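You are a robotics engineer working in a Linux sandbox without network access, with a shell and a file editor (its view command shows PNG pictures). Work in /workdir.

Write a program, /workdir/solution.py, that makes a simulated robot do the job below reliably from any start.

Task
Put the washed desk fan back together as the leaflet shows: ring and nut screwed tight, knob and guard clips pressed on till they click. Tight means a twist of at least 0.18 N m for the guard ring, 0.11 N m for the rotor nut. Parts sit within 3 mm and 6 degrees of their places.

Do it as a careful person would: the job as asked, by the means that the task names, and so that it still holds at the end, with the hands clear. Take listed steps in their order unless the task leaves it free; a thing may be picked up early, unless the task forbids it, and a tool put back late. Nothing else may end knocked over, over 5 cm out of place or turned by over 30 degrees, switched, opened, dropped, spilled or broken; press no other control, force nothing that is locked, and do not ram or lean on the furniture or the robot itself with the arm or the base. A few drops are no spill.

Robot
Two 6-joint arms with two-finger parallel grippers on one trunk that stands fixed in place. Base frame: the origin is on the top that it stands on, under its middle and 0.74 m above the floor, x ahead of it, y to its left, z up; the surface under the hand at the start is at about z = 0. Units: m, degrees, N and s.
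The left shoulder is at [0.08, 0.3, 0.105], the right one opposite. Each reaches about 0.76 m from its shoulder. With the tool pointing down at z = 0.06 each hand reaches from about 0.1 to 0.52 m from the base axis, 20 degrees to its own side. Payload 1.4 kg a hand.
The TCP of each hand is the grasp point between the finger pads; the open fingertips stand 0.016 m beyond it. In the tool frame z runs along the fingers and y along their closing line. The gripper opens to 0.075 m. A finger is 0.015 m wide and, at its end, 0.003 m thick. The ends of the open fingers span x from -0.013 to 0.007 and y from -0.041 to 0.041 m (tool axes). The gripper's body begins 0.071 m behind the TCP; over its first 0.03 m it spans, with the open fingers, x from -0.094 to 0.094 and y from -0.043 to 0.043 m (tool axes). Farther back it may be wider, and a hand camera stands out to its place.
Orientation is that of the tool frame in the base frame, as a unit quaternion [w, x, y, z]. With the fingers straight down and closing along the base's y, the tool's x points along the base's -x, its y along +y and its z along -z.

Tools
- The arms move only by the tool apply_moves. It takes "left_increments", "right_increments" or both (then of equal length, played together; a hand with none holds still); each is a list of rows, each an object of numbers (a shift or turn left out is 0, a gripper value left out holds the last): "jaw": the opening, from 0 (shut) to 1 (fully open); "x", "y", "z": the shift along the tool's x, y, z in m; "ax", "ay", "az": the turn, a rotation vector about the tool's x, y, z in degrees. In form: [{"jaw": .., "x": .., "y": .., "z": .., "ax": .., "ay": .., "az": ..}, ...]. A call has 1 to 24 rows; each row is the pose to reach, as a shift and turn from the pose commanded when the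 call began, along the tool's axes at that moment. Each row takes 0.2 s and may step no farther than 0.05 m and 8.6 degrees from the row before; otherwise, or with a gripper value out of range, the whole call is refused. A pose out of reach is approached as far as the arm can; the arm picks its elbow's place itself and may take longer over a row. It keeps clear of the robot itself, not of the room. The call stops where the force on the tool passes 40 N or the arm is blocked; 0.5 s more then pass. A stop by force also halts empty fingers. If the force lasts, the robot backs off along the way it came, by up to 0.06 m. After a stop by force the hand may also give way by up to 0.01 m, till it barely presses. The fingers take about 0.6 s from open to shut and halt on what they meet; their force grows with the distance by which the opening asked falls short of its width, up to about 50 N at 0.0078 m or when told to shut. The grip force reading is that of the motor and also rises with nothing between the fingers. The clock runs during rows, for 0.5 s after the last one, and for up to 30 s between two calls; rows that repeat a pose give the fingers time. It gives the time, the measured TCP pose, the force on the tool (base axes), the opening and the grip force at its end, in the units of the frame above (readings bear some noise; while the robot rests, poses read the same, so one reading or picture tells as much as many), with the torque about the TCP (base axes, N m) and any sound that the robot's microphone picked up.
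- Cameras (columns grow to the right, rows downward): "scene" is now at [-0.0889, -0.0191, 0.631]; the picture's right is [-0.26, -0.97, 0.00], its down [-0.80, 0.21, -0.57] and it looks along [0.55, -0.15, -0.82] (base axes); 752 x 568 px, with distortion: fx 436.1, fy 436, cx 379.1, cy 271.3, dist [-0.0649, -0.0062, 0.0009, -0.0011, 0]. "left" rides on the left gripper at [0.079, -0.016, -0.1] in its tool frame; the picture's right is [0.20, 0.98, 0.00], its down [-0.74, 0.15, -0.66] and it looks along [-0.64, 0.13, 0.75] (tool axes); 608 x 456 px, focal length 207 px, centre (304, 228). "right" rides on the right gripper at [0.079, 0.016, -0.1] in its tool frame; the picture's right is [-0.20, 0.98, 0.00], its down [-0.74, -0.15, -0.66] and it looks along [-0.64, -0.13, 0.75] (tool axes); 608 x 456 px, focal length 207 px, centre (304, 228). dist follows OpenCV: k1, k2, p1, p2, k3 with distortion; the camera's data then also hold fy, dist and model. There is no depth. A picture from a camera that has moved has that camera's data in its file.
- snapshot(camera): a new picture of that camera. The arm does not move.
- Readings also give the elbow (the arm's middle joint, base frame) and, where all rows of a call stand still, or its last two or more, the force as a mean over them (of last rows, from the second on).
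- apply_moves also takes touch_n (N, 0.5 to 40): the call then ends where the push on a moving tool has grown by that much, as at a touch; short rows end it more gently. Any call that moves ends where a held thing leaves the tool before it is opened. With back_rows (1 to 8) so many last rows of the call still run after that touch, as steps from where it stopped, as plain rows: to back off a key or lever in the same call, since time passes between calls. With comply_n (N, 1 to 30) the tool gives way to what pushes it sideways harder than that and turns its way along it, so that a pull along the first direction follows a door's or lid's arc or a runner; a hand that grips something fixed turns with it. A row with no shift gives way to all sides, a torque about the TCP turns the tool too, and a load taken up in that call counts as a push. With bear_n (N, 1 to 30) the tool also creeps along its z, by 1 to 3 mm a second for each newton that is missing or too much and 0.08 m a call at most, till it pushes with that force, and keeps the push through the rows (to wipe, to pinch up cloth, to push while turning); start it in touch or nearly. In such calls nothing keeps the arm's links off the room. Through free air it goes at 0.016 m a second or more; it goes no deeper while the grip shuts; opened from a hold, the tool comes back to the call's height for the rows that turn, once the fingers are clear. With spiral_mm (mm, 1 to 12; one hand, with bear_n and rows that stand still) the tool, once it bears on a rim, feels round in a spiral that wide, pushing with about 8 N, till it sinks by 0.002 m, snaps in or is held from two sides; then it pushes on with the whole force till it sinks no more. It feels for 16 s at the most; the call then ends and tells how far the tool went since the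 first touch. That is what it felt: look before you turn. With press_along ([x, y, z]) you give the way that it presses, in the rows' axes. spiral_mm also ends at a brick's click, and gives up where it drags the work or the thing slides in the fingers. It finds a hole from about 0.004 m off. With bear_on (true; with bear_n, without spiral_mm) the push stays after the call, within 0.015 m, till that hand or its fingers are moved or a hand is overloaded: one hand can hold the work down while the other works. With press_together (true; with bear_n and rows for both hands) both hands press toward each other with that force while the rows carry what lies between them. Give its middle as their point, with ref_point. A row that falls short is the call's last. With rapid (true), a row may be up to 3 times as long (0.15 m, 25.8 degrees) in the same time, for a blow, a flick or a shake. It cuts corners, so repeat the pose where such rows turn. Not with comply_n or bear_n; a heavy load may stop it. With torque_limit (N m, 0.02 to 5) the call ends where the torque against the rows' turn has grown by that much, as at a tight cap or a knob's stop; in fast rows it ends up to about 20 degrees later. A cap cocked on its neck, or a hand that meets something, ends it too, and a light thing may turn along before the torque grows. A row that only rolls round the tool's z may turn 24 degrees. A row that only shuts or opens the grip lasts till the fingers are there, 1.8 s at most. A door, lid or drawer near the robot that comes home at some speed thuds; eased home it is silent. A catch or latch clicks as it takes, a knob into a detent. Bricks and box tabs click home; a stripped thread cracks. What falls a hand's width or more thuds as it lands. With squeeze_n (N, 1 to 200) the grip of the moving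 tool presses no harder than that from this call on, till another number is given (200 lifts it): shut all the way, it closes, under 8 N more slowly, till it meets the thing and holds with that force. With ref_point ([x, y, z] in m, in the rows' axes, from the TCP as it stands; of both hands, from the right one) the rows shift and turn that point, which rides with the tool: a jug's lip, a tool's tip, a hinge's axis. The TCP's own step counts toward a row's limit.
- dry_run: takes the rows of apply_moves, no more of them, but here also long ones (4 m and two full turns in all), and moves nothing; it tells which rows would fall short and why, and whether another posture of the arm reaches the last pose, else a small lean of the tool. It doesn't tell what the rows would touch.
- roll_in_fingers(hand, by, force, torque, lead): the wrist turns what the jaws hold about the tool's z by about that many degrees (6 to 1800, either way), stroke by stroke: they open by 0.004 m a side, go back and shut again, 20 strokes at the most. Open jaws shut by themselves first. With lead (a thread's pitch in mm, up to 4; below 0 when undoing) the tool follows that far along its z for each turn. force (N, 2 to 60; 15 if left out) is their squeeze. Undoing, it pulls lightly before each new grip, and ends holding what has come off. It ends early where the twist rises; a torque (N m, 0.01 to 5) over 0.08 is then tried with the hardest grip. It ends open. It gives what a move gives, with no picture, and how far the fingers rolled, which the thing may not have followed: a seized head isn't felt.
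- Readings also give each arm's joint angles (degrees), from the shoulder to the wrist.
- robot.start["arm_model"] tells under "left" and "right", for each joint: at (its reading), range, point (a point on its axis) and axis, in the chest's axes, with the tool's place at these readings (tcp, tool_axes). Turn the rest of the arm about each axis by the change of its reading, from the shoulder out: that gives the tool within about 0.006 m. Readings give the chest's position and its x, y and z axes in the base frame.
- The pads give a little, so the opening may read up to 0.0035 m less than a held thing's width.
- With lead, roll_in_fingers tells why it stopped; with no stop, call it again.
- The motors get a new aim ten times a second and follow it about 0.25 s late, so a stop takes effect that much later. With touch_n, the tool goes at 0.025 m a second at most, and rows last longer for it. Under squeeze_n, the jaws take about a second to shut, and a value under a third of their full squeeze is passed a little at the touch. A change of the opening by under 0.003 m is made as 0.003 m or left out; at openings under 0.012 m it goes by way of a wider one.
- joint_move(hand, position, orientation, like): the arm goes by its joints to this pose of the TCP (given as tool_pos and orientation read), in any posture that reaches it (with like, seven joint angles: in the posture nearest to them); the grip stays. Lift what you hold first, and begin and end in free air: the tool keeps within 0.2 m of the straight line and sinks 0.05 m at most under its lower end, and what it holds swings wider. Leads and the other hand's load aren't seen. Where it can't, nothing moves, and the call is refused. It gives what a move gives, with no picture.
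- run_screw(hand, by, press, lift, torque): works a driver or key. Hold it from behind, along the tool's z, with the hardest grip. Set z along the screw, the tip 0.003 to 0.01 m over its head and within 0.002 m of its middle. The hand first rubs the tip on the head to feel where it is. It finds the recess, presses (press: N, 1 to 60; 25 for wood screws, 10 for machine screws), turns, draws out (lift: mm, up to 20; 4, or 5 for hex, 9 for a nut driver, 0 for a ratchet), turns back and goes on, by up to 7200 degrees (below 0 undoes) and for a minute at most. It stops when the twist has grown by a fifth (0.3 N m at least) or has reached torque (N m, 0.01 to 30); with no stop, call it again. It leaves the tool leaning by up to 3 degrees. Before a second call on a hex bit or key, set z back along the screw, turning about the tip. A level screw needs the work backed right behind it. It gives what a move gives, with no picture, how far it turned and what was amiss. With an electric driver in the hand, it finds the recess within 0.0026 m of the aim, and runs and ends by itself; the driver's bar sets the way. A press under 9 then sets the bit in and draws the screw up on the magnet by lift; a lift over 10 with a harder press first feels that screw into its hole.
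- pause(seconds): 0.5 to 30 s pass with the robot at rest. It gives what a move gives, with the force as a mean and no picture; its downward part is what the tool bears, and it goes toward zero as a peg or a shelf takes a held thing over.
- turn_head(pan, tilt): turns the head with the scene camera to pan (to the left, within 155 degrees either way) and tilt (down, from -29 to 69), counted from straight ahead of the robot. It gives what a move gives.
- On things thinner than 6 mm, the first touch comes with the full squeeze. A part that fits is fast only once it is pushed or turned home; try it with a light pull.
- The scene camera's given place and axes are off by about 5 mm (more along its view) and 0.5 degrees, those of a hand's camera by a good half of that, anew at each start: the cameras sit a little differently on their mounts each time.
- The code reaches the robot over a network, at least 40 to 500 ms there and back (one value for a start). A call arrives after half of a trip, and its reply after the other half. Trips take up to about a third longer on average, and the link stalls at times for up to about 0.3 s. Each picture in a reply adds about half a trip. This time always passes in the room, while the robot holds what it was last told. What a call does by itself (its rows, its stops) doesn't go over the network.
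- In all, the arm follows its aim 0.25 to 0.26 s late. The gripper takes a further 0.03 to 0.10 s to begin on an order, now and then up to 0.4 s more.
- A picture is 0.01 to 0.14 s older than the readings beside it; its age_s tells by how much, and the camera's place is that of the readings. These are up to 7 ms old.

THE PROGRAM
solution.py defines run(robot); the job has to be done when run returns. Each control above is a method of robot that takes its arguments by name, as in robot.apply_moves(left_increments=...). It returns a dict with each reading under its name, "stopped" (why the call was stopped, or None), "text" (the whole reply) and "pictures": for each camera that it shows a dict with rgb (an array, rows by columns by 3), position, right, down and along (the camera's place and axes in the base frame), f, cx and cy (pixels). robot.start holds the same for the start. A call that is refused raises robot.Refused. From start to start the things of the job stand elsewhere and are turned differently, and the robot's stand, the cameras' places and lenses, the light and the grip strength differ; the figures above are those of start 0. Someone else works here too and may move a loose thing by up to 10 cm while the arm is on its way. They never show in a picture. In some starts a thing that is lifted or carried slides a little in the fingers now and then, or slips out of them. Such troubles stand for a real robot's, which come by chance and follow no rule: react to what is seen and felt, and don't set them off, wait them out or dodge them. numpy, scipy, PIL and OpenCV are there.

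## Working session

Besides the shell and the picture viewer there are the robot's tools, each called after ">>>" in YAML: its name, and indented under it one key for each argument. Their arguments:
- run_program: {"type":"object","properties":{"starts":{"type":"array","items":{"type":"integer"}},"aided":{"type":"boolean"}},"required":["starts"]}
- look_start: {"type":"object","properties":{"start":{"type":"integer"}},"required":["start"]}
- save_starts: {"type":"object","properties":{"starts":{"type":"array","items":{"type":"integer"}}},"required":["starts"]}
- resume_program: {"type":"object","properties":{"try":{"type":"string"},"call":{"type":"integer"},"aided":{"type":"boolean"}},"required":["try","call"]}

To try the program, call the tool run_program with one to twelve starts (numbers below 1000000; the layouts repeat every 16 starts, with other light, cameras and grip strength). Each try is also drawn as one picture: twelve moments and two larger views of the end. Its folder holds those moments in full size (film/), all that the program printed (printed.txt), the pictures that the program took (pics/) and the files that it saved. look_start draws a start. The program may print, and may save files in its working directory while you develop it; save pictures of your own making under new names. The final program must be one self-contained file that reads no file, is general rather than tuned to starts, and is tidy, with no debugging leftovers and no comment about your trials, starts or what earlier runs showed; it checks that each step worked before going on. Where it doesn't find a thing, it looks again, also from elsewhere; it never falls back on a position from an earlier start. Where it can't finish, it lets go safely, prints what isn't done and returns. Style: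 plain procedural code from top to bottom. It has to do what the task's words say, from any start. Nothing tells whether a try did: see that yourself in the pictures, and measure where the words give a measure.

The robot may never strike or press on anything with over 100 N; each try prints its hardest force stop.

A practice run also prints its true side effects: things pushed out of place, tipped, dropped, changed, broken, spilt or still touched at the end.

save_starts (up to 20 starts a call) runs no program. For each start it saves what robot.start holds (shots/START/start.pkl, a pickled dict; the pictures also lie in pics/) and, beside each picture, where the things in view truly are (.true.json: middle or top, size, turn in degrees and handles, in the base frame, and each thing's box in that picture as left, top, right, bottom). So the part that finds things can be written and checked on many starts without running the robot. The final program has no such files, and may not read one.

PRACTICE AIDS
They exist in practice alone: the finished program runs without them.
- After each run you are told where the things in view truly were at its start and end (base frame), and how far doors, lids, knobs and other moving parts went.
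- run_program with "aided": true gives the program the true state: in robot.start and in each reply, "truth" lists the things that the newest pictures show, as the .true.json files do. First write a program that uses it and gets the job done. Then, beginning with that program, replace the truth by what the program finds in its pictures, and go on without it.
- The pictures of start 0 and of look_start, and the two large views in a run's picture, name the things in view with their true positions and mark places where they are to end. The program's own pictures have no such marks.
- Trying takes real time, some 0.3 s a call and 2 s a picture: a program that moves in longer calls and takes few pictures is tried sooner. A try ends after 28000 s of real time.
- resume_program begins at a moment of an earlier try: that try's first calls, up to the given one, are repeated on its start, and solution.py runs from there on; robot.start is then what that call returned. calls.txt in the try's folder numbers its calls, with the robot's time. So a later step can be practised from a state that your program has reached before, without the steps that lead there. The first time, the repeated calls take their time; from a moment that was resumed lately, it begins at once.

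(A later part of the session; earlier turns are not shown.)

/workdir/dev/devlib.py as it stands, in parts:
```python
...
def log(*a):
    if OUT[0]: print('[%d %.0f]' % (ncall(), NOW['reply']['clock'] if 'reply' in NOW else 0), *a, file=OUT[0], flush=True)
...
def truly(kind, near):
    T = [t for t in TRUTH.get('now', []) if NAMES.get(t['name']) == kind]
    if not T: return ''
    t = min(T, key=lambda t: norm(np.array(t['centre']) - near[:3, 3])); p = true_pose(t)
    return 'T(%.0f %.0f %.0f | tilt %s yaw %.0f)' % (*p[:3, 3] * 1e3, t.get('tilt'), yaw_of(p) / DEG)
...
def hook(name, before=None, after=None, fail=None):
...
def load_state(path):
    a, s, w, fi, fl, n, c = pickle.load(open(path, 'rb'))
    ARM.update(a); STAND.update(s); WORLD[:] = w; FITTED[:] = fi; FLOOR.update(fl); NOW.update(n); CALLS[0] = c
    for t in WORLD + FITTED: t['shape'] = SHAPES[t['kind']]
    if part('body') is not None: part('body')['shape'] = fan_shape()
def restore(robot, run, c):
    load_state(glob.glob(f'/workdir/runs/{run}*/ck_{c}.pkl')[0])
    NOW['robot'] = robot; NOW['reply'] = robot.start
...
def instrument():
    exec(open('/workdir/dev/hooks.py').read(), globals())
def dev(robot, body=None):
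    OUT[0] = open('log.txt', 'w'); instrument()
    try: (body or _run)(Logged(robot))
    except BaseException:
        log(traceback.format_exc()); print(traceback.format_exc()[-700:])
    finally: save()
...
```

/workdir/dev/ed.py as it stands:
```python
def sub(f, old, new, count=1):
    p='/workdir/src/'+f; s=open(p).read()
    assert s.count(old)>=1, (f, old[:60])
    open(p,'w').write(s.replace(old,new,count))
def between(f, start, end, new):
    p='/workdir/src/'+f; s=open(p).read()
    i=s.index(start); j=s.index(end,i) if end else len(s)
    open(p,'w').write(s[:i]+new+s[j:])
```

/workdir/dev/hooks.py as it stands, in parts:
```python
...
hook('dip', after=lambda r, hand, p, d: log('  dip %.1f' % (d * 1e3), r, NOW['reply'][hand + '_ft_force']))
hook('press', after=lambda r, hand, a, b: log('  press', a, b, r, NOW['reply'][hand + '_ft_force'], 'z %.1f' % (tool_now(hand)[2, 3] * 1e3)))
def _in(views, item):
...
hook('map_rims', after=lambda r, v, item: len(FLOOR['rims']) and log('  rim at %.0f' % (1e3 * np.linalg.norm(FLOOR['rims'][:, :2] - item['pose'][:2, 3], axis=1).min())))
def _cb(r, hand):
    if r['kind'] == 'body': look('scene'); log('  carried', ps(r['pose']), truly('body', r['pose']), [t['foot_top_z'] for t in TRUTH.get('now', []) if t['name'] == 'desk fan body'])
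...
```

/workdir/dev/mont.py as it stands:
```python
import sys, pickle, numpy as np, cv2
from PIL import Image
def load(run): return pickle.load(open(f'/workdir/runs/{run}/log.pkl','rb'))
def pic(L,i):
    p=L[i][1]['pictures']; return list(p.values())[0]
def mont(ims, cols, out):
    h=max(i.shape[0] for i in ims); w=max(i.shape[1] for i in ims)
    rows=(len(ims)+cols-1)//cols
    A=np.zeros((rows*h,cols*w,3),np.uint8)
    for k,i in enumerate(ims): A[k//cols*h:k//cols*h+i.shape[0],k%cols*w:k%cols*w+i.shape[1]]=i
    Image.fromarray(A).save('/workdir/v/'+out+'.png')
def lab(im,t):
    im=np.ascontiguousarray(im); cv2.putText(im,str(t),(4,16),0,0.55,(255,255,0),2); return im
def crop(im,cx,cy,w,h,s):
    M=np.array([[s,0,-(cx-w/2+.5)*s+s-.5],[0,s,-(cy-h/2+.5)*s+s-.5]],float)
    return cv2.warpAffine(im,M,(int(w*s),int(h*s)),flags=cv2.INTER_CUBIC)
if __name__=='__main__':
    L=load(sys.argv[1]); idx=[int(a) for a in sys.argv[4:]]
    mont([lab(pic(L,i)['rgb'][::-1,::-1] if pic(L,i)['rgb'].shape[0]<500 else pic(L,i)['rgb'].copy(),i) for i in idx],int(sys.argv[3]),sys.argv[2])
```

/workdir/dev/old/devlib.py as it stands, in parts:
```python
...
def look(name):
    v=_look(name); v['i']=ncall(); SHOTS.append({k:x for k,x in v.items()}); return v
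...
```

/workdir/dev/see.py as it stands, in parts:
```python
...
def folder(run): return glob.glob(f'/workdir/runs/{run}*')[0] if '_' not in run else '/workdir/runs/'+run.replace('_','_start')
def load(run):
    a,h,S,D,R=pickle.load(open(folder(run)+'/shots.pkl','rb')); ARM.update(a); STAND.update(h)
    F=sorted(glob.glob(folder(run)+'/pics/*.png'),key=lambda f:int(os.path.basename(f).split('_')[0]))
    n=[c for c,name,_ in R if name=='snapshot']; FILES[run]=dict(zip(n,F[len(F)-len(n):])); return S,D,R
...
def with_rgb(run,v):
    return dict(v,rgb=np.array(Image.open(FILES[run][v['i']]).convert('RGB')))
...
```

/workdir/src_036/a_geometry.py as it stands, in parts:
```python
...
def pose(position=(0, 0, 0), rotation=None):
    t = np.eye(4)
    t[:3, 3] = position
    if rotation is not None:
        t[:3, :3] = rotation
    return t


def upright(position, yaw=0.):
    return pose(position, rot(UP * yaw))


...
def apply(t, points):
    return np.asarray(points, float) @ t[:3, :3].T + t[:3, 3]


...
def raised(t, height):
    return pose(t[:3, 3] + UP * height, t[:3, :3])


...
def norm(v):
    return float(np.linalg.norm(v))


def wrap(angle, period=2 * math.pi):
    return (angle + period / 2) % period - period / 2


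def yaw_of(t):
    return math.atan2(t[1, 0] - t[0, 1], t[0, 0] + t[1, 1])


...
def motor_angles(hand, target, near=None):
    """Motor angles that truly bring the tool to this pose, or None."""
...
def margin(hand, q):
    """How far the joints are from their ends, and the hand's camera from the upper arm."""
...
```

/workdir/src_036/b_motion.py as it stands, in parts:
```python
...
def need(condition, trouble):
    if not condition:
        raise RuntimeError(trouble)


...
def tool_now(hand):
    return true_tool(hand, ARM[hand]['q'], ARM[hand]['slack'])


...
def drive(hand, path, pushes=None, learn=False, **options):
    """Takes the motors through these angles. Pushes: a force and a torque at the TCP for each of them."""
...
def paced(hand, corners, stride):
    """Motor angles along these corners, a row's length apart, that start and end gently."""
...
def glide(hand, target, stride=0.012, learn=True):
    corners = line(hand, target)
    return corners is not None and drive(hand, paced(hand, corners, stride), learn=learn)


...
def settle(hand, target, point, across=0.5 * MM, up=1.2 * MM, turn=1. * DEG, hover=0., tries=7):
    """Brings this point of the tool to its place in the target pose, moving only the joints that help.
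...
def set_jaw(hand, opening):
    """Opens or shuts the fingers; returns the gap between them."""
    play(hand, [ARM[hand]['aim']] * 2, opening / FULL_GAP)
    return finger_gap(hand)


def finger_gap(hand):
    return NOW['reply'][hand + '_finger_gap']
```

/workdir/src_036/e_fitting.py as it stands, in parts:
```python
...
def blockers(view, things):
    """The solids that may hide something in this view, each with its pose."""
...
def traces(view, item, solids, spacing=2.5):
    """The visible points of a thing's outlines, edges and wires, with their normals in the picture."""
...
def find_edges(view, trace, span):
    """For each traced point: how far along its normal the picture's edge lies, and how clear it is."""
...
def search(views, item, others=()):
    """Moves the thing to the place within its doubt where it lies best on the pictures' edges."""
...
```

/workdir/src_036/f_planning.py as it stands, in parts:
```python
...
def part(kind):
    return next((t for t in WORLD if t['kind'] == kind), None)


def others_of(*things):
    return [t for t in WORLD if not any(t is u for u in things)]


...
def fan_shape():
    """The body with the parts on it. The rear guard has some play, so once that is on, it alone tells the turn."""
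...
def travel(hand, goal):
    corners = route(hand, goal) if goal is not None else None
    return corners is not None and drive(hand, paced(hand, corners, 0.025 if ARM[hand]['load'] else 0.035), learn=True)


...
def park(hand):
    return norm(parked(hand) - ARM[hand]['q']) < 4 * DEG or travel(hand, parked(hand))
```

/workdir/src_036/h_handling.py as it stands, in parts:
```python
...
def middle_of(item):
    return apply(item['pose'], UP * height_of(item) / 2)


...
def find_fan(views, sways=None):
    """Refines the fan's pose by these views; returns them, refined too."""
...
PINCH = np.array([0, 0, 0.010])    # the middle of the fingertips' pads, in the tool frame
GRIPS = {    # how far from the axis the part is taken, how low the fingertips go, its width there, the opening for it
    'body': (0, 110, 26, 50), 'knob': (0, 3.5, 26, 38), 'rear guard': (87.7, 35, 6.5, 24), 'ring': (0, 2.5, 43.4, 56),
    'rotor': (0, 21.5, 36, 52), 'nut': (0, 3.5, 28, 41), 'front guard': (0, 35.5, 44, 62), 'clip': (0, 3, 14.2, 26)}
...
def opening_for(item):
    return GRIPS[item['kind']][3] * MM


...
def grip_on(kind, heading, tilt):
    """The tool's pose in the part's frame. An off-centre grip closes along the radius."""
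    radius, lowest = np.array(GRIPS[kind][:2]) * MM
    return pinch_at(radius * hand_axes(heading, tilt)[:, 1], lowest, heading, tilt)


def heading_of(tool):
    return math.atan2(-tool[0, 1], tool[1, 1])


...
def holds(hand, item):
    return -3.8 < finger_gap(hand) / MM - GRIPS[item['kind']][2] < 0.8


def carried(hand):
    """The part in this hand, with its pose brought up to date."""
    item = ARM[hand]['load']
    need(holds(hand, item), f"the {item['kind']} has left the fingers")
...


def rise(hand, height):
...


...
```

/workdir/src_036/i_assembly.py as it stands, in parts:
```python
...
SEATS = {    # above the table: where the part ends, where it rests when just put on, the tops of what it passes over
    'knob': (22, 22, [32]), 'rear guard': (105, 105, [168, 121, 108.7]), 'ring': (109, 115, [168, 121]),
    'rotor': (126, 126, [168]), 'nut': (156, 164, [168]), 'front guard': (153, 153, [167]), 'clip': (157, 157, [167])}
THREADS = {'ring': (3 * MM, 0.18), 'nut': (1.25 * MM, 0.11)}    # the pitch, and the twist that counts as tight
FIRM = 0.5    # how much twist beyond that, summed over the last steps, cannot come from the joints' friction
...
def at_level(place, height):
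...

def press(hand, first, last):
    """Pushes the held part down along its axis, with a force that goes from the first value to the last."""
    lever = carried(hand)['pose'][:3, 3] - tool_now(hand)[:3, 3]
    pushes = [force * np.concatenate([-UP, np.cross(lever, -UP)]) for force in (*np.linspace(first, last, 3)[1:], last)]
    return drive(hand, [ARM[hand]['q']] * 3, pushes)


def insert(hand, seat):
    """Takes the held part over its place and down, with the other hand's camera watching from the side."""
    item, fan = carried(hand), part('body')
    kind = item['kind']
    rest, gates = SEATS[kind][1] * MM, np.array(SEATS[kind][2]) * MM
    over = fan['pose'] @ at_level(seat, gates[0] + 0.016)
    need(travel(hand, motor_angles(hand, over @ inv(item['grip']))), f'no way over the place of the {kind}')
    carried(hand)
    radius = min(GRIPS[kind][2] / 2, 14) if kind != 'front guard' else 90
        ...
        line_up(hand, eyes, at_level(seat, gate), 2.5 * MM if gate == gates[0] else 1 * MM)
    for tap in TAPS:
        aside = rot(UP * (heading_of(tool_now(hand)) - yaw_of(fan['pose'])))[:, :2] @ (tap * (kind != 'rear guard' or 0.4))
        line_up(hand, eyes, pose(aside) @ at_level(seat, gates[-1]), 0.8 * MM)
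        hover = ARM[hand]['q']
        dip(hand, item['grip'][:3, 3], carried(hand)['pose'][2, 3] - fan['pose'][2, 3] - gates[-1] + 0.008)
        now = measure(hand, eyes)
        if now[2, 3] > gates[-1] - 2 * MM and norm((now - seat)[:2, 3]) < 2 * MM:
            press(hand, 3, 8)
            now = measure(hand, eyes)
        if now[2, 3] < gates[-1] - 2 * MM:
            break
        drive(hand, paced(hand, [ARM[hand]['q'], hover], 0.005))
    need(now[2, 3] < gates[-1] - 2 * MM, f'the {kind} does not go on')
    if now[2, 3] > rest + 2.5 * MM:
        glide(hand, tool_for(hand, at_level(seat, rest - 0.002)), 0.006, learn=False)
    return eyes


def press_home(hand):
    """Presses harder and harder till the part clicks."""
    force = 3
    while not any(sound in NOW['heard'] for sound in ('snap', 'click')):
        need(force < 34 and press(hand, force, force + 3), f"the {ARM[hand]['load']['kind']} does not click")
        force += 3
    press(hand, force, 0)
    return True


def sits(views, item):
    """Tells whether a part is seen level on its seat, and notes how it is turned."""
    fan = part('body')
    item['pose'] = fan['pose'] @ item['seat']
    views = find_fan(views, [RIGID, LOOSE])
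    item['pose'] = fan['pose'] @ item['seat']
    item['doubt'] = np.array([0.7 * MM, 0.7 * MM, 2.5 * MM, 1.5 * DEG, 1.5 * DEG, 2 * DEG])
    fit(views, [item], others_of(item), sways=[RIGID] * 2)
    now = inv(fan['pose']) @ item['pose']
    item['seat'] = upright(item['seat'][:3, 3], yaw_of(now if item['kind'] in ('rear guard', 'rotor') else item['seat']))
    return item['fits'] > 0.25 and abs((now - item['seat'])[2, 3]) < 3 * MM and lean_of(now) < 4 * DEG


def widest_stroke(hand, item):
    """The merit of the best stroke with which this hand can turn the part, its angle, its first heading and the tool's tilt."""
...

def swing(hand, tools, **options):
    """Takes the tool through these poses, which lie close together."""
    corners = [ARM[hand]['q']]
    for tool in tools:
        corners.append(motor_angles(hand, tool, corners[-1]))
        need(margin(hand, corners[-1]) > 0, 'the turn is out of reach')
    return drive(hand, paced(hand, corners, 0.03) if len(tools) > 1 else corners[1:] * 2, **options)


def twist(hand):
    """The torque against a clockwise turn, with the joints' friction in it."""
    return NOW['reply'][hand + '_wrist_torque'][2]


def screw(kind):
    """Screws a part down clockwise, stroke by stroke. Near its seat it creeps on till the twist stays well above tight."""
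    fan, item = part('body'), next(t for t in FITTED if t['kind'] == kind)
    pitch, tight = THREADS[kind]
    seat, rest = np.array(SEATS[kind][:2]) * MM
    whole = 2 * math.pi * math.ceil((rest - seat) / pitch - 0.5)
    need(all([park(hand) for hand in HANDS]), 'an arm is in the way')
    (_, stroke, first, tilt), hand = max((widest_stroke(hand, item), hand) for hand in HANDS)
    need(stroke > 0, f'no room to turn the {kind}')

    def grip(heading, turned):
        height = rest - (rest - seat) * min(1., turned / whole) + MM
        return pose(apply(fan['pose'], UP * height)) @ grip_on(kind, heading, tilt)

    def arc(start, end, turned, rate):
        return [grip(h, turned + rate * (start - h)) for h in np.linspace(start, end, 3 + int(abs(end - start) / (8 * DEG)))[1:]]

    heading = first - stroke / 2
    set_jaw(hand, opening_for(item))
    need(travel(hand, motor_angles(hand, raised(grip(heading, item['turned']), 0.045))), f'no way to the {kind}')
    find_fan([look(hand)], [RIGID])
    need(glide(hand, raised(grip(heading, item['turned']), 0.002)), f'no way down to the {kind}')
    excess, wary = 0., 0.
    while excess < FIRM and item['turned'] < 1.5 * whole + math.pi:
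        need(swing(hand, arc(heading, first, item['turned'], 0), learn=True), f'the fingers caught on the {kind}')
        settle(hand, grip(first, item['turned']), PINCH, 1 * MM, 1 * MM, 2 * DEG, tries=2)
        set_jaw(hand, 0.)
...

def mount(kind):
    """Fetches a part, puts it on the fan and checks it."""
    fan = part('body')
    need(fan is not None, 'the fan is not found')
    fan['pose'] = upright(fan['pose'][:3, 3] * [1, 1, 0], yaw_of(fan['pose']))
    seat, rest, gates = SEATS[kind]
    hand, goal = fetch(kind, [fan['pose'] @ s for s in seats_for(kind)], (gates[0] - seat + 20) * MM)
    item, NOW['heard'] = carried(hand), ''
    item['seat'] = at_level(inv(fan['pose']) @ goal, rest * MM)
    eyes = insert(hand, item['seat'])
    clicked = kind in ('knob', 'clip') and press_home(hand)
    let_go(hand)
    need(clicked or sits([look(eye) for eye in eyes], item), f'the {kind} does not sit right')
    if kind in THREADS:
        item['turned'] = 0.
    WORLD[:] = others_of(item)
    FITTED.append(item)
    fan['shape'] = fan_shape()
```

```bash
cd /workdir; grep -E "left the tool|thud|has left|been moved" runs/03[56]*/log.txt | cut -c1-220; python - <<'E'
import re,glob
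for f in sorted(glob.glob('/workdir/runs/03[56]*/log.txt')):
    for l in open(f):
        m=re.search(r'load (.*) f([\d.]+) dgrip \[(.*?)\]',l)
        if m:
            v=[float(x) for x in m.group(3).split()]
            if max(map(abs,v[:3]))>2.5 or max(map(abs,v[3:]))>4: print(f[14:26],l[:150].rstrip())
E
grep -n -B8 -A6 "left the tool" runs/035_start131/log.txt | cut -c1-200
```

```text
runs/035_start128/log.txt:[95 234]   >> apply_moves None heard: thud, thud, thud
runs/035_start128/log.txt:[99 250] TROUBLE the knob has left the fingers
runs/035_start131/log.txt:[954 1858]   >> apply_moves stopped in row 24 (left hand): the held thing left the tool; the commanded pose is now the measured one heard: thud|stopped in row 24 (left hand): the held thing left
runs/036_start145/log.txt:[98 183] TROUBLE the knob has been moved
runs/036_start149/log.txt:[349 603] TROUBLE the nut has been moved
035_start128 [94 234]   load knob f0.70 dgrip [-2.8 -0.5  0.6 -0.1  1.6 -0. ] d17
035_start131 [145 277]   load rear guard f0.73 dgrip [-1.7  3.2  6.1 -3.3 -0.5  2.7] d25
036_start144 [140 299]   load rear guard f0.62 dgrip [-1.1  2.4  7.8 -4.1 -0.1 -0.4] d23
036_start144 [547 1194]   load clip f0.75 dgrip [-12.8   0.2  -5.4  -0.4 -16.6  -0. ] d110
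036_start144 [551 1207]   load clip f0.86 dgrip [12.1  0.1  7.8 -0.2 15.7  0.9] rel (-78.7 78.5 171.3 | 9.5 11.5 -70.9) fan f0.60 d112
036_start145 [170 307]   load rear guard f0.73 dgrip [-2.2  3.7  5.6 -3.7 -0.   4.1] d35
036_start146 [136 279]   load rear guard f0.56 dgrip [ 3.3  4.7  5.8 -8.4 -1.8 -3.8] d24
036_start146 [177 358]   load rear guard f0.72 dgrip [ 2.8  4.   3.  -1.9 -0.7  5.5] d27
036_start147 [143 279]   load rear guard f0.71 dgrip [-1.1  1.7  3.7 -1.7 -1.   2.2] d23
036_start147 [148 292]   load rear guard f0.63 dgrip [-1.   1.2  3.4 -2.  -0.1 -0.5] rel (-1.2 0.5 172.5 | -2.5 -0.1 -178.5) fan f0.85 d25
036_start148 [147 267]   load rear guard f0.70 dgrip [-1.8  3.4  7.9 -5.1  0.2  0.3] d24
036_start149 [145 259]   load rear guard f0.67 dgrip [-3.1  4.   5.9 -5.7 -0.1 -1.6] d23
036_start149 [378 655]   load nut f0.77 dgrip [-0.5 -0.2  2.8  0.   2.3 -0. ] d88
036_start149 [681 1286]   load clip f0.74 dgrip [ 2.5  0.8 -0.8  0.3 12.7  0.4] rel (74.5 77.8 185.6 | 10.0 -7.9 -120.7) fan f0.43 d146
246-[932 1816]   load clip f0.96 dgrip [ 0.1 -0.1  1.2  0.  -0.  -0. ] d286
247-[932 1816] put_down left (314.0 333.2 17.1 | 6.5 -66.5 30.3)
248-[936 1826]   dip 3.0 True [-2.5, -1.1, 1.7]
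249-[945 1842] examine left clip (296.4 332.6 21.6 | 1.1 0.9 -94.4) INV f0.87 T(301 331 5 | tilt 180 yaw 125) d296
250-[945 1842] turn_over left (296.4 332.6 21.6 | 1.1 0.9 -94.4) INV
251-[951 1856] take left clip f0.85 gap 13.3 grip err [-0.1   0.02  0.16] d297
252-[953 1858]   load clip f1.00 dgrip [ 0.3 -0.1  1.2  0.   0.  -0. ] d298
253-[953 1858] put_down left (314.5 333.5 16.8 | 8.3 -65.3 24.1)
254:[954 1858]   >> apply_moves stopped in row 24 (left hand): the held thing left the tool; the commanded pose is now the measured one heard: thud|stopped in row 24 (left hand): the held thing left t
255-[954 1864] no travel left (315.3 333.6 55.1 | 3.3 -25.8 7.5) INV
256-[954 1864] TROUBLE no way to put the clip down
257-[972 1897] found body 0.64 (263 -3) clip 0.92 (362 342) clip 0.90 (329 165) clip 0.90 (326 -432) clip 0.82 (464 -312) back 0.56 {'left': np.float64(0.6), 'right': np.float64(0.66)}
258-[978 1909] examine right clip (324.4 -431.2 6.6 | -3.3 -1.7 1.7) f0.93 T(327 -431 5 | tilt 0 yaw -129) d308
259-[978 1909] choose right clip merit 0.80 tilt 43 aside -2 -17
260-[988 1927] take right clip f0.94 gap 12.9 grip err [ 2.6  -0.07 -0.18] d309
```

```bash
cd /workdir; cat > /tmp/e1.py <<'E'
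import sys; sys.path.insert(0,'/workdir/dev')
from ed import *
between('i_assembly.py','def press(hand, first, last):','def insert(', '''def downward(hand, point, force):
    """The force and the torque at the TCP for a push straight down on this point."""
    return force * np.concatenate([-UP, np.cross(point - tool_now(hand)[:3, 3], -UP)])


def press(hand, point, first, last):
    """Pushes down on what the fingers hold, with a force that goes from the first value to the last."""
    return drive(hand, [ARM[hand]['q']] * 3, [downward(hand, point, force) for force in ((first + last) / 2, last, last)])


''')
sub('i_assembly.py',"            press(hand, 3, 8)\n","            press(hand, middle_of(item), 3, 8)\n")
between('i_assembly.py','def press_home(hand):','def sits(','''def press_home(hand):
    """Presses harder and harder till the part clicks."""
    force = 3
    while not any(sound in NOW['heard'] for sound in ('snap', 'click')):
        item = carried(hand)
        need(force < 34 and press(hand, middle_of(item), force, force + 3), f"the {item['kind']} does not click")
        force += 3
    press(hand, middle_of(carried(hand)), force, 0)
    return True


''')
between('i_assembly.py','def swing(hand, tools','def mount(kind):','''def swing(hand, tools, **options):
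    """Takes the tool through these poses, which lie close together."""
    corners = [ARM[hand]['q']]
    for tool in tools:
        corners.append(motor_angles(hand, tool, corners[-1]))
        need(margin(hand, corners[-1]) > 0, 'the turn is out of reach')
    return drive(hand, paced(hand, corners, 0.03), **options)


def twist(hand):
    """The torque against a clockwise turn, with the joints' friction in it."""
    return NOW['reply'][hand + '_wrist_torque'][2]


def tighten(hand, tools, enough):
    """Creeps through these poses till the twist stays high enough. It bears down, so that the fan does not turn along."""
    point, twists = apply(tool_now(hand), PINCH), [0.]
    press(hand, point, 0, BEARING)
    for tool in tools:
        q = motor_angles(hand, tool, ARM[hand]['q'])
        if margin(hand, q) < 0 or not drive(hand, [q] * 2, [downward(hand, point, BEARING)] * 2):
            break
        twists.append(twist(hand))
        if min(twists[-1], twists[-2] + 0.15) > enough:
            break
    press(hand, point, BEARING, 0)
    return min(twists[-1], twists[-2:][0] + 0.15) > enough


def screw(kind):
    """Screws a part down clockwise, stroke by stroke: briskly at first, and slowly where the seat is near."""
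    fan, item = part('body'), next(t for t in FITTED if t['kind'] == kind)
    pitch, enough = THREADS[kind]
    seat, rest = np.array(SEATS[kind][:2]) * MM
    whole = 2 * math.pi * math.ceil((rest - seat) / pitch - 0.5)
    need(all([park(hand) for hand in HANDS]), 'an arm is in the way')
    (_, stroke, first, tilt), hand = max((widest_stroke(hand, item), hand) for hand in HANDS)
    need(stroke > 0, f'no room to turn the {kind}')

    def grip(heading, turned):
        height = rest - (rest - seat) * min(1., turned / whole) + MM
        return pose(apply(fan['pose'], UP * height)) @ grip_on(kind, heading, tilt)

    def arc(start, end, rate, step=8 * DEG):
        headings = np.linspace(start, end, 2 + int(abs(end - start) / step))[1:]
        return [grip(h, item['turned'] + rate * (start - h)) for h in headings]

    set_jaw(hand, opening_for(item))
    need(travel(hand, motor_angles(hand, raised(grip(first - stroke / 2, item['turned']), 0.045))), f'no way to the {kind}')
    find_fan([look(hand)], [RIGID])
    need(glide(hand, raised(grip(first - stroke / 2, item['turned']), 0.002)), f'no way down to the {kind}')
    tight, resisted = False, False
    while not tight and item['turned'] < 1.5 * whole + math.pi:
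        to_go = whole - item['turned'] - 10 * DEG
        slowly = resisted or -120 * DEG < to_go < 6 * DEG
        span = min(stroke, 45 * DEG if slowly else to_go if to_go > 0 else math.pi)
        start, here = first - (stroke - span) / 2, first + wrap(heading_of(tool_now(hand)) - first)
        need(swing(hand, arc(here, start, 0), learn=True), f'the fingers caught on the {kind}')
        settle(hand, grip(start, item['turned']), PINCH, 1 * MM, 1 * MM, 2 * DEG, tries=2)
        set_jaw(hand, 0.)
        need(holds(hand, item), f'missed the {kind}')
        before = heading_of(tool_now(hand))
        if slowly:
            tight, resisted = tighten(hand, arc(start, start - span, 1, 2.5 * DEG), enough), False
        else:
            resisted = not swing(hand, arc(start, start - span, 1), torque_limit=0.25) or twist(hand) > 0.3
            drive(hand, [ARM[hand]['q']] * 2)
        item['turned'] += wrap(before - heading_of(tool_now(hand)))
        set_jaw(hand, opening_for(item))
    rise(hand, 0.06)
    need(tight, f'the {kind} does not get tight')
    item['seat'] = at_level(item['seat'], seat)
    need(sits([look(hand)], item), f'the {kind} is not down on its seat')
    del item['turned']
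    fan['shape'] = fan_shape()


''')
between('i_assembly.py',"THREADS =","TAPS =","""THREADS = {'ring': (3 * MM, 0.5), 'nut': (1.25 * MM, 0.45)}    # the pitch; the twist read, friction and all, when surely tight
BEARING = 14.    # the push on the fan while a thread is tightened
""")
sub('h_handling.py',"    return -3.8 < finger_gap(hand) / MM - GRIPS[item['kind']][2] < 0.8","    width = GRIPS[item['kind']][2]\n    return 0.8 * width - 2 < finger_gap(hand) / MM < width + 0.8")
s=open('/workdir/dev/hooks.py').read()
s=s[:s.index('def _cb(')]
s=s.replace("hook('press', after=lambda r, hand, a, b:","hook('press', after=lambda r, hand, p, a, b:")
open('/workdir/dev/hooks.py','w').write(s)
E
python /tmp/e1.py; cat solution.py; cat > solution.py <<'E'
import sys; sys.path.insert(0, '/workdir/dev')
import devlib
from devlib import *
def body(robot):
    restore(robot, '036_start147', 368)
    devlib.THREADS['nut'] = (1.25 * MM, 1.5)
    def tw(r, hand):
        if devlib.NOW['reply'][hand + '_wrist_torque'][2] > 0.3 or 'crack' in NOW['heard']:
            devlib.look('scene'); log('   ', r, truly('nut', np.eye(4)), truly('body', np.eye(4)), NOW['reply'][hand + '_ft_force'])
        if 'crack' in NOW['heard']: raise RuntimeError('crack')
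    hook('twist', after=tw)
    devlib.screw('nut')
def run(robot): devlib.dev(robot, body)
E
python dev/lint.py | head
```

```text
import sys
sys.path.insert(0, '/workdir/dev')
import devlib
def run(robot):
    devlib.dev(robot)
unused local hand in paced
unused local stride in paced
unused local stops in paced
unused local wanted in settle
unused local side in square
unused local centre in lathe
unused local count in lathe
unused local one in spokes
unused local inset in base_outline
unused local z0 in rim
```

>>> resume_program:
  try: "036_start147"
  call: 368
  aided: true

```text
start 147: the program ran to its end; ended at 1209 s after 352 calls; force stops 0; side effects: df nut is still touched; picture: runs/037_start147/film.png
truly, at the start (base frame, m): desk fan body middle [0.422, -0.052, 0.084], turned -90.0 degrees; rear guard middle [0.376, 0.378, 0.036], turned -179.0 degrees; fan rotor middle [0.304, -0.279, 0.02], turned -55.0 degrees; front guard middle [0.447, -0.432, 0.029], turned -90.0 degrees; speed knob middle [0.245, 0.217, 0.013], turned -8.0 degrees; guard ring middle [0.475, 0.165, 0.011], turned -90.0 degrees; rotor nut middle [0.407, 0.185, 0.015], turned -52.0 degrees; guard clip middle [0.202, 0.264, 0.007], turned 85.0 degrees; guard clip middle [0.329, 0.165, 0.013], turned 155.0 degrees; guard clip middle [0.464, -0.311, 0.013], turned 121.0 degrees; guard clip middle [0.327, -0.431, 0.013], turned -129.0 degrees; left fan tray middle [0.385, 0.275, 0.006], turned -90.0 degrees; right fan tray middle [0.385, -0.365, 0.006], turned -90.0 degrees; daisy t-shirt middle [0.332, 0.587, 0.044], its own corners (two of the hem, then the upper outer ends) [[0.34, 0.493, 0.003], [0.314, 0.597, 0.002], [0.461, 0.506, 0.012],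 [0.273, 0.518, 0.001]], the middle of its top edge [0.364, 0.697, 0.005], 12% lying open; desk fan leaflet middle [0.647, -0.045, 0.133], turned -90.0 degrees
truly, at the end (base frame, m): desk fan body middle [0.244, 0.018, 0.086], turned -132.0 degrees; rear guard middle [0.267, -0.006, 0.138], turned 138.0 degrees; fan rotor middle [0.267, -0.007, 0.142], turned -31.0 degrees; front guard middle [0.447, -0.432, 0.029], turned -90.0 degrees; speed knob middle [0.187, 0.072, 0.031], turned -113.0 degrees; guard ring middle [0.268, -0.006, 0.117], turned -169.0 degrees; rotor nut middle [0.266, -0.008, 0.168], turned -115.0 degrees; guard clip middle [0.202, 0.264, 0.007], turned 85.0 degrees; guard clip middle [0.329, 0.165, 0.013], turned 155.0 degrees; guard clip middle [0.464, -0.311, 0.013], turned 121.0 degrees; guard clip middle [0.327, -0.431, 0.013], turned -129.0 degrees; left fan tray middle [0.385, 0.275, 0.006], turned -90.0 degrees; right fan tray middle [0.385, -0.365, 0.006], turned -90.0 degrees; desk fan leaflet middle [0.647, -0.045, 0.133], turned -90.0 degrees
Traceback (most recent call last):
  File "/workdir/dev/devlib.py", line 67, in dev
    try: (body or _run)(Logged(robot))
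         ~~~~~~~~~~~~~~^^^^^^^^^^^^^^^
  File "solution.py", line 12, in body
    devlib.screw('nut')
    ~~~~~~~~~~~~^^^^^^^
  File "/workdir/src/i_assembly.py", line 245, in screw
    need(holds(hand, item), f'missed the {kind}')
    ~~~~^^^^^^^^^^^^^^^^^^^^^^^^^^^^^^^^^^^^^^^^^
  File "/workdir/dev/devlib.py", line 40, in g
    try: r = f(*a, **k)
             ~^^^^^^^^^
  File "/workdir/src/b_motion.py", line 13, in need
    raise RuntimeError(trouble)
RuntimeError: missed the nut
```

```bash
cd /workdir; cut -c1-230 runs/037_start147/log.txt | awk '!/twists.*:[0-9.]+ turned/ || NF>9' | head -70
```

```text
[372 688] stroke left [105.    -5.94  28.  ]
[372 688] stroke right [105.  104.6  32. ]
[375 696] fan (266.4 -8.0 0.6 | -0.2 0.4 164.4) f0.75 d0
[499 1016]   press 0 14.0 True [0.0, 2.6, 10.8] z 175.1
[508 1024]     0.34 T(271 -11 156 | tilt 0 yaw -89) T(271 -11 0 | tilt 0 yaw 165) [0.7, -1.6, 11.9]
[510 1026]     0.6 T(271 -10 156 | tilt 0 yaw -89) T(271 -11 0 | tilt 0 yaw 165) [0.3, -2.7, 12.2]
[512 1027]     0.7 T(271 -10 156 | tilt 0 yaw -89) T(271 -11 0 | tilt 0 yaw 165) [-1.8, 0.2, 7.3]
[514 1028]     0.79 T(271 -10 156 | tilt 0 yaw -90) T(271 -9 0 | tilt 0 yaw 164) [-1.2, -1.9, 13.0]
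[516 1030]     0.85 T(271 -9 156 | tilt 0 yaw -92) T(270 -9 0 | tilt 0 yaw 162) [-1.7, -2.8, 10.6]
[518 1032]     0.8 T(270 -8 156 | tilt 0 yaw -94) T(270 -8 0 | tilt 0 yaw 160) [-3.0, -0.2, 8.6]
[520 1033]     0.91 T(270 -7 156 | tilt 0 yaw -95) T(271 -7 0 | tilt 0 yaw 159) [-2.6, -0.1, 10.7]
[522 1034]     0.93 T(271 -6 156 | tilt 0 yaw -97) T(270 -6 0 | tilt 0 yaw 157) [-3.7, 1.4, 11.1]
[524 1036]     0.83 T(271 -5 156 | tilt 0 yaw -100) T(271 -5 0 | tilt 0 yaw 154) [-2.2, -1.3, 10.0]
[526 1037]     0.92 T(271 -5 156 | tilt 0 yaw -101) T(271 -4 0 | tilt 0 yaw 153) [-3.9, 1.9, 12.7]
[528 1038]     0.98 T(271 -4 156 | tilt 0 yaw -103) T(271 -4 0 | tilt 0 yaw 151) [-1.5, -2.1, 11.7]
[530 1040]     0.96 T(271 -3 156 | tilt 0 yaw -105) T(271 -4 0 | tilt 0 yaw 149) [-3.1, 0.7, 12.3]
[531 1041]   press 14.0 0 True [0.9, 0.8, 0.8] z 177.3
[532 1043]   twists -37:0.12 -40:0.17 -42:0.19 -44:0.16 -47:0.18 -49:0.29 -51:0.22 -53:0.34 -54:0.60 -56:0.70 -58:0.79 -60:0.85 -62:0.80 -64:0.91 -66:0.93 -69:0.83 -71:0.92 -73:0.98 -76:0.96 turned [2188]
[537 1051]   press 0 14.0 True [-0.6, 2.8, 11.5] z 174.7
[540 1053]     0.57 T(271 -3 156 | tilt 0 yaw -105) T(271 -4 0 | tilt 0 yaw 149) [-0.7, -0.6, 10.7]
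[542 1054]     0.86 T(271 -3 156 | tilt 0 yaw -105) T(271 -4 0 | tilt 0 yaw 149) [-1.4, -0.9, 12.5]
[544 1056]     0.97 T(271 -3 156 | tilt 0 yaw -105) T(271 -4 0 | tilt 0 yaw 149) [-2.4, -1.0, 13.8]
[546 1057]     0.84 T(271 -3 156 | tilt 0 yaw -105) T(271 -4 0 | tilt 0 yaw 149) [-1.2, -0.7, 11.6]
[548 1058]     0.97 T(271 -3 156 | tilt 0 yaw -105) T(271 -4 0 | tilt 0 yaw 149) [0.0, -2.2, 11.6]
[550 1060]     0.83 T(271 -3 156 | tilt 0 yaw -105) T(271 -4 0 | tilt 0 yaw 149) [-0.2, -2.2, 11.8]
[552 1061]     0.98 T(271 -3 156 | tilt 0 yaw -105) T(271 -4 0 | tilt 0 yaw 149) [-1.5, -1.0, 9.5]
[554 1062]     0.93 T(271 -3 156 | tilt 0 yaw -107) T(272 -3 0 | tilt 0 yaw 147) [-1.2, -1.7, 10.9]
[556 1064]     0.92 T(271 -2 156 | tilt 0 yaw -109) T(271 -3 0 | tilt 0 yaw 145) [-0.7, -1.7, 9.8]
[558 1065]     0.9 T(271 -2 156 | tilt 0 yaw -110) T(271 -2 0 | tilt 0 yaw 144) [-1.0, -1.8, 11.6]
[560 1067]     0.86 T(271 -1 156 | tilt 0 yaw -113) T(271 -1 0 | tilt 0 yaw 142) [-1.8, -0.4, 10.8]
[562 1068]     0.82 T(271 0 156 | tilt 0 yaw -115) T(271 0 0 | tilt 0 yaw 140) [-2.7, 1.5, 9.5]
[564 1070]     1.18 T(271 0 156 | tilt 0 yaw -115) T(272 -0 0 | tilt 0 yaw 139) [-3.3, 0.2, 10.6]
[566 1071]     1.14 T(271 0 156 | tilt 0 yaw -115) T(272 -0 0 | tilt 0 yaw 139) [-0.7, -0.7, 13.9]
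[568 1072]     0.97 T(271 0 156 | tilt 0 yaw -115) T(272 -0 0 | tilt 0 yaw 139) [-2.8, -0.1, 10.2]
[570 1074]     0.86 T(271 0 156 | tilt 0 yaw -115) T(272 -0 0 | tilt 0 yaw 139) [-2.0, 0.3, 11.2]
[572 1075]     0.79 T(271 0 156 | tilt 0 yaw -115) T(272 -0 0 | tilt 0 yaw 139) [-0.8, -2.0, 11.4]
[574 1076]     0.65 T(271 0 156 | tilt 0 yaw -115) T(272 -0 0 | tilt 0 yaw 139) [-1.3, -1.0, 10.1]
[575 1078]   press 14.0 0 True [-1.0, 0.4, 0.1] z 176.5
[576 1079]   twists -36:0.30 -37:0.57 -38:0.86 -40:0.97 -43:0.84 -45:0.97 -48:0.83 -50:0.98 -52:0.93 -54:0.92 -57:0.90 -59:0.86 -61:0.82 -63:1.18 -65:1.14 -68:0.97 -71:0.86 -74:0.79 -77:0.65 turned [2229]
[581 1087]   press 0 14.0 True [2.1, 0.2, 14.3] z 175.0
[584 1089]     0.54 T(271 -1 156 | tilt 0 yaw -115) T(272 -0 0 | tilt 0 yaw 139) [1.7, -1.3, 13.0]
[586 1091]     0.74 T(271 -1 156 | tilt 0 yaw -115) T(272 -0 0 | tilt 0 yaw 139) [0.7, -0.2, 10.8]
[588 1092]     1.02 T(271 -1 156 | tilt 0 yaw -115) T(272 -0 0 | tilt 0 yaw 139) [2.3, -2.3, 13.2]
[590 1094]     1.01 T(271 -1 156 | tilt 0 yaw -115) T(272 -0 0 | tilt 0 yaw 139) [-0.3, -1.1, 10.7]
[592 1095]     0.83 T(271 -1 156 | tilt 0 yaw -115) T(272 -0 0 | tilt 0 yaw 139) [-0.9, -0.4, 10.6]
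[594 1096]     0.78 T(271 -1 156 | tilt 0 yaw -115) T(272 -0 0 | tilt 0 yaw 139) [0.6, -0.8, 13.2]
[596 1098]     1.03 T(271 -1 156 | tilt 0 yaw -115) T(272 -0 0 | tilt 0 yaw 139) [-0.5, 0.2, 10.5]
[598 1099]     0.92 T(271 -1 156 | tilt 0 yaw -115) T(272 -0 0 | tilt 0 yaw 139) [-1.0, -0.8, 11.4]
[600 1101]     0.93 T(271 -1 156 | tilt 0 yaw -115) T(272 -0 0 | tilt 0 yaw 139) [0.3, -0.7, 12.3]
[602 1102]     0.86 T(271 -1 157 | tilt 0 yaw -115) T(272 -0 0 | tilt 0 yaw 139) [0.2, -0.7, 11.5]
[604 1103]     0.86 T(271 -1 156 | tilt 0 yaw -115) T(272 -0 0 | tilt 0 yaw 139) [0.3, -1.1, 11.3]
[606 1105]     1.01 T(271 -1 156 | tilt 0 yaw -115) T(272 -0 0 | tilt 0 yaw 139) [-0.1, -1.6, 12.9]
[608 1106]     1.08 T(271 -1 156 | tilt 0 yaw -115) T(272 -0 0 | tilt 0 yaw 139) [-2.8, 0.5, 11.4]
[610 1107]     1.28 T(271 -1 156 | tilt 0 yaw -116) T(272 -0 0 | tilt 0 yaw 139) [-2.2, -1.5, 11.1]
[612 1109]     1.09 T(271 -1 156 | tilt 0 yaw -115) T(272 -0 0 | tilt 0 yaw 139) [-0.6, -2.1, 12.3]
[614 1110]     1.1 T(271 -1 156 | tilt 0 yaw -115) T(271 -0 0 | tilt 0 yaw 139) [-0.9, -2.7, 10.6]
[616 1112]     0.67 T(271 -1 156 | tilt 0 yaw -115) T(271 -0 0 | tilt 0 yaw 139) [-1.5, -0.3, 12.4]
[618 1113]     0.76 T(271 -1 156 | tilt 0 yaw -115) T(271 -0 0 | tilt 0 yaw 139) [-1.7, -1.4, 8.9]
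[619 1114]   press 14.0 0 True [1.4, 0.5, 0.6] z 176.6
[620 1116]   twists -37:0.19 -37:0.54 -38:0.74 -39:1.02 -42:1.01 -45:0.83 -48:0.78 -49:1.03 -52:0.92 -54:0.93 -57:0.86 -59:0.86 -61:1.01 -63:1.08 -65:1.28 -68:1.09 -70:1.10 -74:0.67 -76:0.76 turned [2269]
[625 1124]   press 0 14.0 True [1.7, 0.8, 11.0] z 174.3
[627 1125]     0.31 T(271 -1 156 | tilt 1 yaw -115) T(271 -1 0 | tilt 0 yaw 139) [3.6, -1.5, 14.0]
[629 1126]     0.61 T(271 -1 156 | tilt 0 yaw -115) T(271 -1 0 | tilt 0 yaw 139) [3.3, -1.1, 12.0]
[631 1128]     0.8 T(271 -1 156 | tilt 0 yaw -115) T(271 -1 0 | tilt 0 yaw 139) [2.2, -0.1, 9.9]
[633 1129]     1.04 T(271 -1 156 | tilt 0 yaw -115) T(271 -1 0 | tilt 0 yaw 139) [1.7, -1.8, 13.5]
[635 1130]     0.95 T(271 -1 156 | tilt 0 yaw -115) T(271 -1 0 | tilt 0 yaw 139) [1.9, -2.3, 11.8]
[637 1132]     0.87 T(271 -1 156 | tilt 0 yaw -115) T(271 -1 0 | tilt 0 yaw 139) [0.3, 0.6, 9.3]
[639 1133]     0.77 T(271 -1 156 | tilt 0 yaw -115) T(271 -1 0 | tilt 0 yaw 139) [0.7, -0.7, 12.1]
[641 1134]     1.13 T(271 -1 156 | tilt 0 yaw -116) T(271 -1 0 | tilt 0 yaw 139) [-0.6, -0.2, 9.4]
[643 1136]     1.09 T(271 -1 156 | tilt 0 yaw -116) T(271 -1 0 | tilt 0 yaw 139) [-1.0, -1.4, 10.0]
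```

```bash
cd /workdir; cp dev/old/../../runs/036_start144/solution.py solution.py; cat > /tmp/e2.py <<'E'
import sys; sys.path.insert(0,'/workdir/dev')
from ed import *
between('i_assembly.py',"THREADS =","TAPS =","""PITCHES = {'ring': 3 * MM, 'nut': 1.25 * MM}
TIGHT = 0.5      # the twist that is read when a thread is surely tight: up to half of it is the joints' friction
BEARING = 14.    # the push on the fan while a thread is tightened
""")
sub('i_assembly.py','def tighten(hand, tools, enough):','def tighten(hand, tools):')
between('i_assembly.py',"    point, twists = apply(tool_now(hand), PINCH), [0.]","def screw(kind)",'''    point, last, tight = apply(tool_now(hand), PINCH), 0., False
    press(hand, point, 0, BEARING)
    for tool in tools:
        q = motor_angles(hand, tool, ARM[hand]['q'])
        if tight or margin(hand, q) < 0 or not drive(hand, [q] * 2, [downward(hand, point, BEARING)] * 2):
            break
        now = twist(hand)
        last, tight = now, now > TIGHT and last > 0.7 * TIGHT
    press(hand, point, BEARING, 0)
    return tight


''')
sub('i_assembly.py',"    pitch, enough = THREADS[kind]\n","")
sub('i_assembly.py',"(rest - seat) / pitch - 0.5","(rest - seat) / PITCHES[kind] - 0.5")
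sub('i_assembly.py',"2.5 * DEG), enough), False","2.5 * DEG)), False")
sub('i_assembly.py',"if kind in THREADS:","if kind in PITCHES:")
E
python /tmp/e2.py; cat > dev/t_fan.py <<'E'
import sys; sys.path.insert(0,'/workdir/dev')
from see import *
import devlib
cases=[('036_144',232,60,74),('036_144',366,88,68),('036_145',264,68,152),('036_146',255,57,-4),('036_148',230,56,-20),('036_149',232,55,160),('036_149',403,96,154),('036_147',368,83,159)]
for run,ck,d,ty in cases:
    S,D,R=load(run); vs,t,o=D[d]; load_state(folder(run)+f'/ck_{ck}.pkl')
    views=[with_rgb(run,S[v['i']]) for v in vs]; fan=part('body'); out=[]
    t0=time.time()
    for k in (1,0,-1,-2,-3):
        g=dict(fan,pose=fan['pose']@upright((0,0,0),k*math.pi/16),doubt=np.array([5*MM,5*MM,2*MM,.3*DEG,.3*DEG,3*DEG]))
        V=fit(views,[search(views,g,others_of(fan))],others_of(fan),sways=[RIGID])
        tr=traces(V[0],g,blockers(V[0],[g])); off,cl=find_edges(V[0],tr,3); hit=(np.abs(off)<1.2)*np.minimum(1,3*cl)
        lug=np.linalg.norm(tr['local'][:,:2],axis=1)>0.094
        out.append('%6.1f f%.2f lug %.2f(%d)'%(wrap(yaw_of(g['pose'])-ty*DEG)/DEG,g['fits'],hit[lug].mean() if lug.any() else 0,lug.sum()))
    print(run,ck,' |'.join(out),'%.1fs'%(time.time()-t0))
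E
python dev/t_fan.py
```

```text
036_144 232   24.5 f0.59 lug 0.25(102) |  10.4 f0.58 lug 0.27(146) |   0.5 f0.72 lug 0.87(162) |  -7.0 f0.55 lug 0.17(139) | -21.8 f0.53 lug 0.05(116) 0.8s
036_144 366   28.3 f0.63 lug 0.34(71) |  21.1 f0.63 lug 0.21(63) |   0.2 f0.77 lug 0.99(107) |   0.2 f0.76 lug 0.99(108) | -14.4 f0.57 lug 0.00(103) 0.9s
036_145 264   20.2 f0.51 lug 0.12(166) |  10.0 f0.52 lug 0.15(137) |  -0.4 f0.71 lug 0.95(122) | -11.4 f0.55 lug 0.19(122) | -24.3 f0.51 lug 0.04(119) 0.8s
036_146 255   29.0 f0.55 lug 0.18(127) |  16.7 f0.53 lug 0.03(151) |  -0.6 f0.73 lug 0.90(157) | -10.0 f0.56 lug 0.33(121) | -19.5 f0.57 lug 0.26(108) 0.9s
036_148 230   30.9 f0.50 lug 0.13(135) |  15.9 f0.52 lug 0.19(114) |  -0.5 f0.70 lug 0.93(115) |  -0.4 f0.70 lug 0.93(115) | -14.9 f0.50 lug 0.15(168) 0.9s
036_149 232   37.8 f0.52 lug 0.16(152) |  24.1 f0.53 lug 0.17(113) |  15.1 f0.56 lug 0.32(111) |   0.4 f0.69 lug 0.92(106) |  -4.5 f0.60 lug 0.47(109) 0.8s
036_149 403   45.6 f0.54 lug 0.17(112) |  30.4 f0.59 lug 0.24(103) |  19.4 f0.60 lug 0.28(100) |  11.7 f0.59 lug 0.36(100) |   0.5 f0.70 lug 0.91(104) 0.9s
036_147 368   16.6 f0.61 lug 0.15(114) |  -0.6 f0.79 lug 0.97(103) |  -0.6 f0.79 lug 0.97(103) | -17.5 f0.61 lug 0.14(101) | -31.2 f0.61 lug 0.20(107) 0.8s
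```

```bash
cd /workdir; awk '/^\[5[3-9][0-9] |^\[6[0-3][0-9] /' runs/036_start144/log.txt | cut -c1-200 | head -48; python dev/see.py 036_144 4 340 d108 d109 d110 w112 | tail -1
```

```text
[532 1155] fan (253.6 -191.3 0.5 | -0.3 0.5 73.8) f0.60 d96
[532 1155] inspect front guard (1.2 -0.7 152.9 | 0.1 -0.0 0.7) f0.53 T(254 -192 153 | tilt 0 yaw -12) T(252 -194 0 | tilt 0 yaw 68) d97
[532 1155] ===== mount clip
[532 1155] CK ('clip',) cpu 83
[539 1175]   rim at 2
[539 1175] examine right clip (188.5 -28.1 7.6 | -1.1 -1.1 -4.2) f0.91 T(190 -29 5 | tilt 0 yaw -86) d107
[539 1175] choose right clip merit 0.77 tilt 41 aside -40 4 pinch [ 0.05 -0.04 13.95]
[545 1192] take right clip f0.74 gap 13.5 grip err [ 1.13 -0.02 -0.86] d108
[547 1194]   load clip f0.75 dgrip [-12.8   0.2  -5.4  -0.4 -16.6  -0. ] d110
[549 1207] watch left True dist 253
[549 1207] line_up (-71.6 72.1 167.0 | -0.0 0.0 -70.2)
[551 1207]   load clip f0.86 dgrip [12.1  0.1  7.8 -0.2 15.7  0.9] rel (-78.7 78.5 171.3 | 9.5 11.5 -70.9) fan f0.60 d112
[557 1215]   load clip f0.61 dgrip [ 0.4  0.  -0.5  0.   1.1 -0. ] rel (-76.7 78.6 174.3 | -1.5 -1.1 -70.0) fan f0.59 d113
[563 1222]   load clip f0.55 dgrip [-0.   0.2  0.1 -0.   0.4  0. ] rel (-77.0 75.0 175.2 | -3.1 -0.2 -69.9) fan f0.58 d115
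[569 1229]   load clip f0.71 dgrip [ 0.1  0.1 -0.1 -0.   0.3  0. ] rel (-76.8 75.0 175.6 | -2.5 -0.3 -70.8) fan f0.53 d116
[575 1236]   load clip f0.69 dgrip [ 0.1  0.  -0.2 -0.   0.1  0. ] rel (-76.8 75.9 175.4 | -1.5 -0.8 -71.9) fan f0.53 d117
[580 1246]   dip 16.8 True [-0.8, -2.6, 1.1]
[582 1246]   load clip f0.79 dgrip [ 0.5 -0.2 -0.8  0.1  0.1 -0.1] rel (-65.2 67.3 161.0 | 2.8 8.2 -71.3) fan f0.49 d118
[584 1251]   press 3 6 True [1.5, -0.3, 4.5] z 178.4
[585 1253]   press 6 9 True [1.3, -0.4, 7.5] z 177.4
[586 1254]   press 9 12 True [1.7, 0.8, 12.9] z 176.2
[587 1254]   >> apply_moves None right hand out of reach, approached as far as the arm can: row 2 (row 2: the arm would meet the robot's body; short by 0.007 m and 2.0 degrees)
[587 1255]   press 12 15 False [-1.0, 0.9, 11.4] z 175.8
[587 1255] TROUBLE the clip does not click
[588 1258] put_down right (187.4 -28.1 7.6 | -1.1 -1.1 -4.2)
[588 1258] no travel right (181.9 -30.4 57.7 | -15.2 38.1 19.5) INV
[588 1258] TROUBLE no way to put the clip down
[588 1258] put_down right (187.4 -28.1 7.6 | -1.1 -1.1 -4.2)
[588 1258] no travel right (181.9 -30.4 57.7 | -15.2 38.1 19.5) INV
[588 1258] TROUBLE no way to put the clip down
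[588 1258] put_down right (187.4 -28.1 7.6 | -1.1 -1.1 -4.2)
[588 1258] no travel right (181.9 -30.4 57.7 | -15.2 38.1 19.5) INV
[588 1258] TROUBLE no way to put the clip down
[588 1258] put_down right (187.4 -28.1 7.6 | -1.1 -1.1 -4.2)
[588 1258] no travel right (181.9 -30.4 57.7 | -15.2 38.1 19.5) INV
[588 1258] TROUBLE no way to put the clip down
[588 1258] ===== empty_hands
[588 1258] CK () cpu 99
[588 1258] put_down right (187.4 -28.1 7.6 | -1.1 -1.1 -4.2)
[588 1258] no travel right (181.9 -30.4 57.7 | -15.2 38.1 19.5) INV
[588 1258] TROUBLE no way to put the clip down
[588 1258] put_down right (187.4 -28.1 7.6 | -1.1 -1.1 -4.2)
[588 1258] no travel right (181.9 -30.4 57.7 | -15.2 38.1 19.5) INV
[588 1258] TROUBLE no way to put the clip down
[588 1258] put_down right (187.4 -28.1 7.6 | -1.1 -1.1 -4.2)
[588 1258] no travel right (181.9 -30.4 57.7 | -15.2 38.1 19.5) INV
[588 1258] TROUBLE no way to put the clip down
[588 1258] put_down right (187.4 -28.1 7.6 | -1.1 -1.1 -4.2)
```

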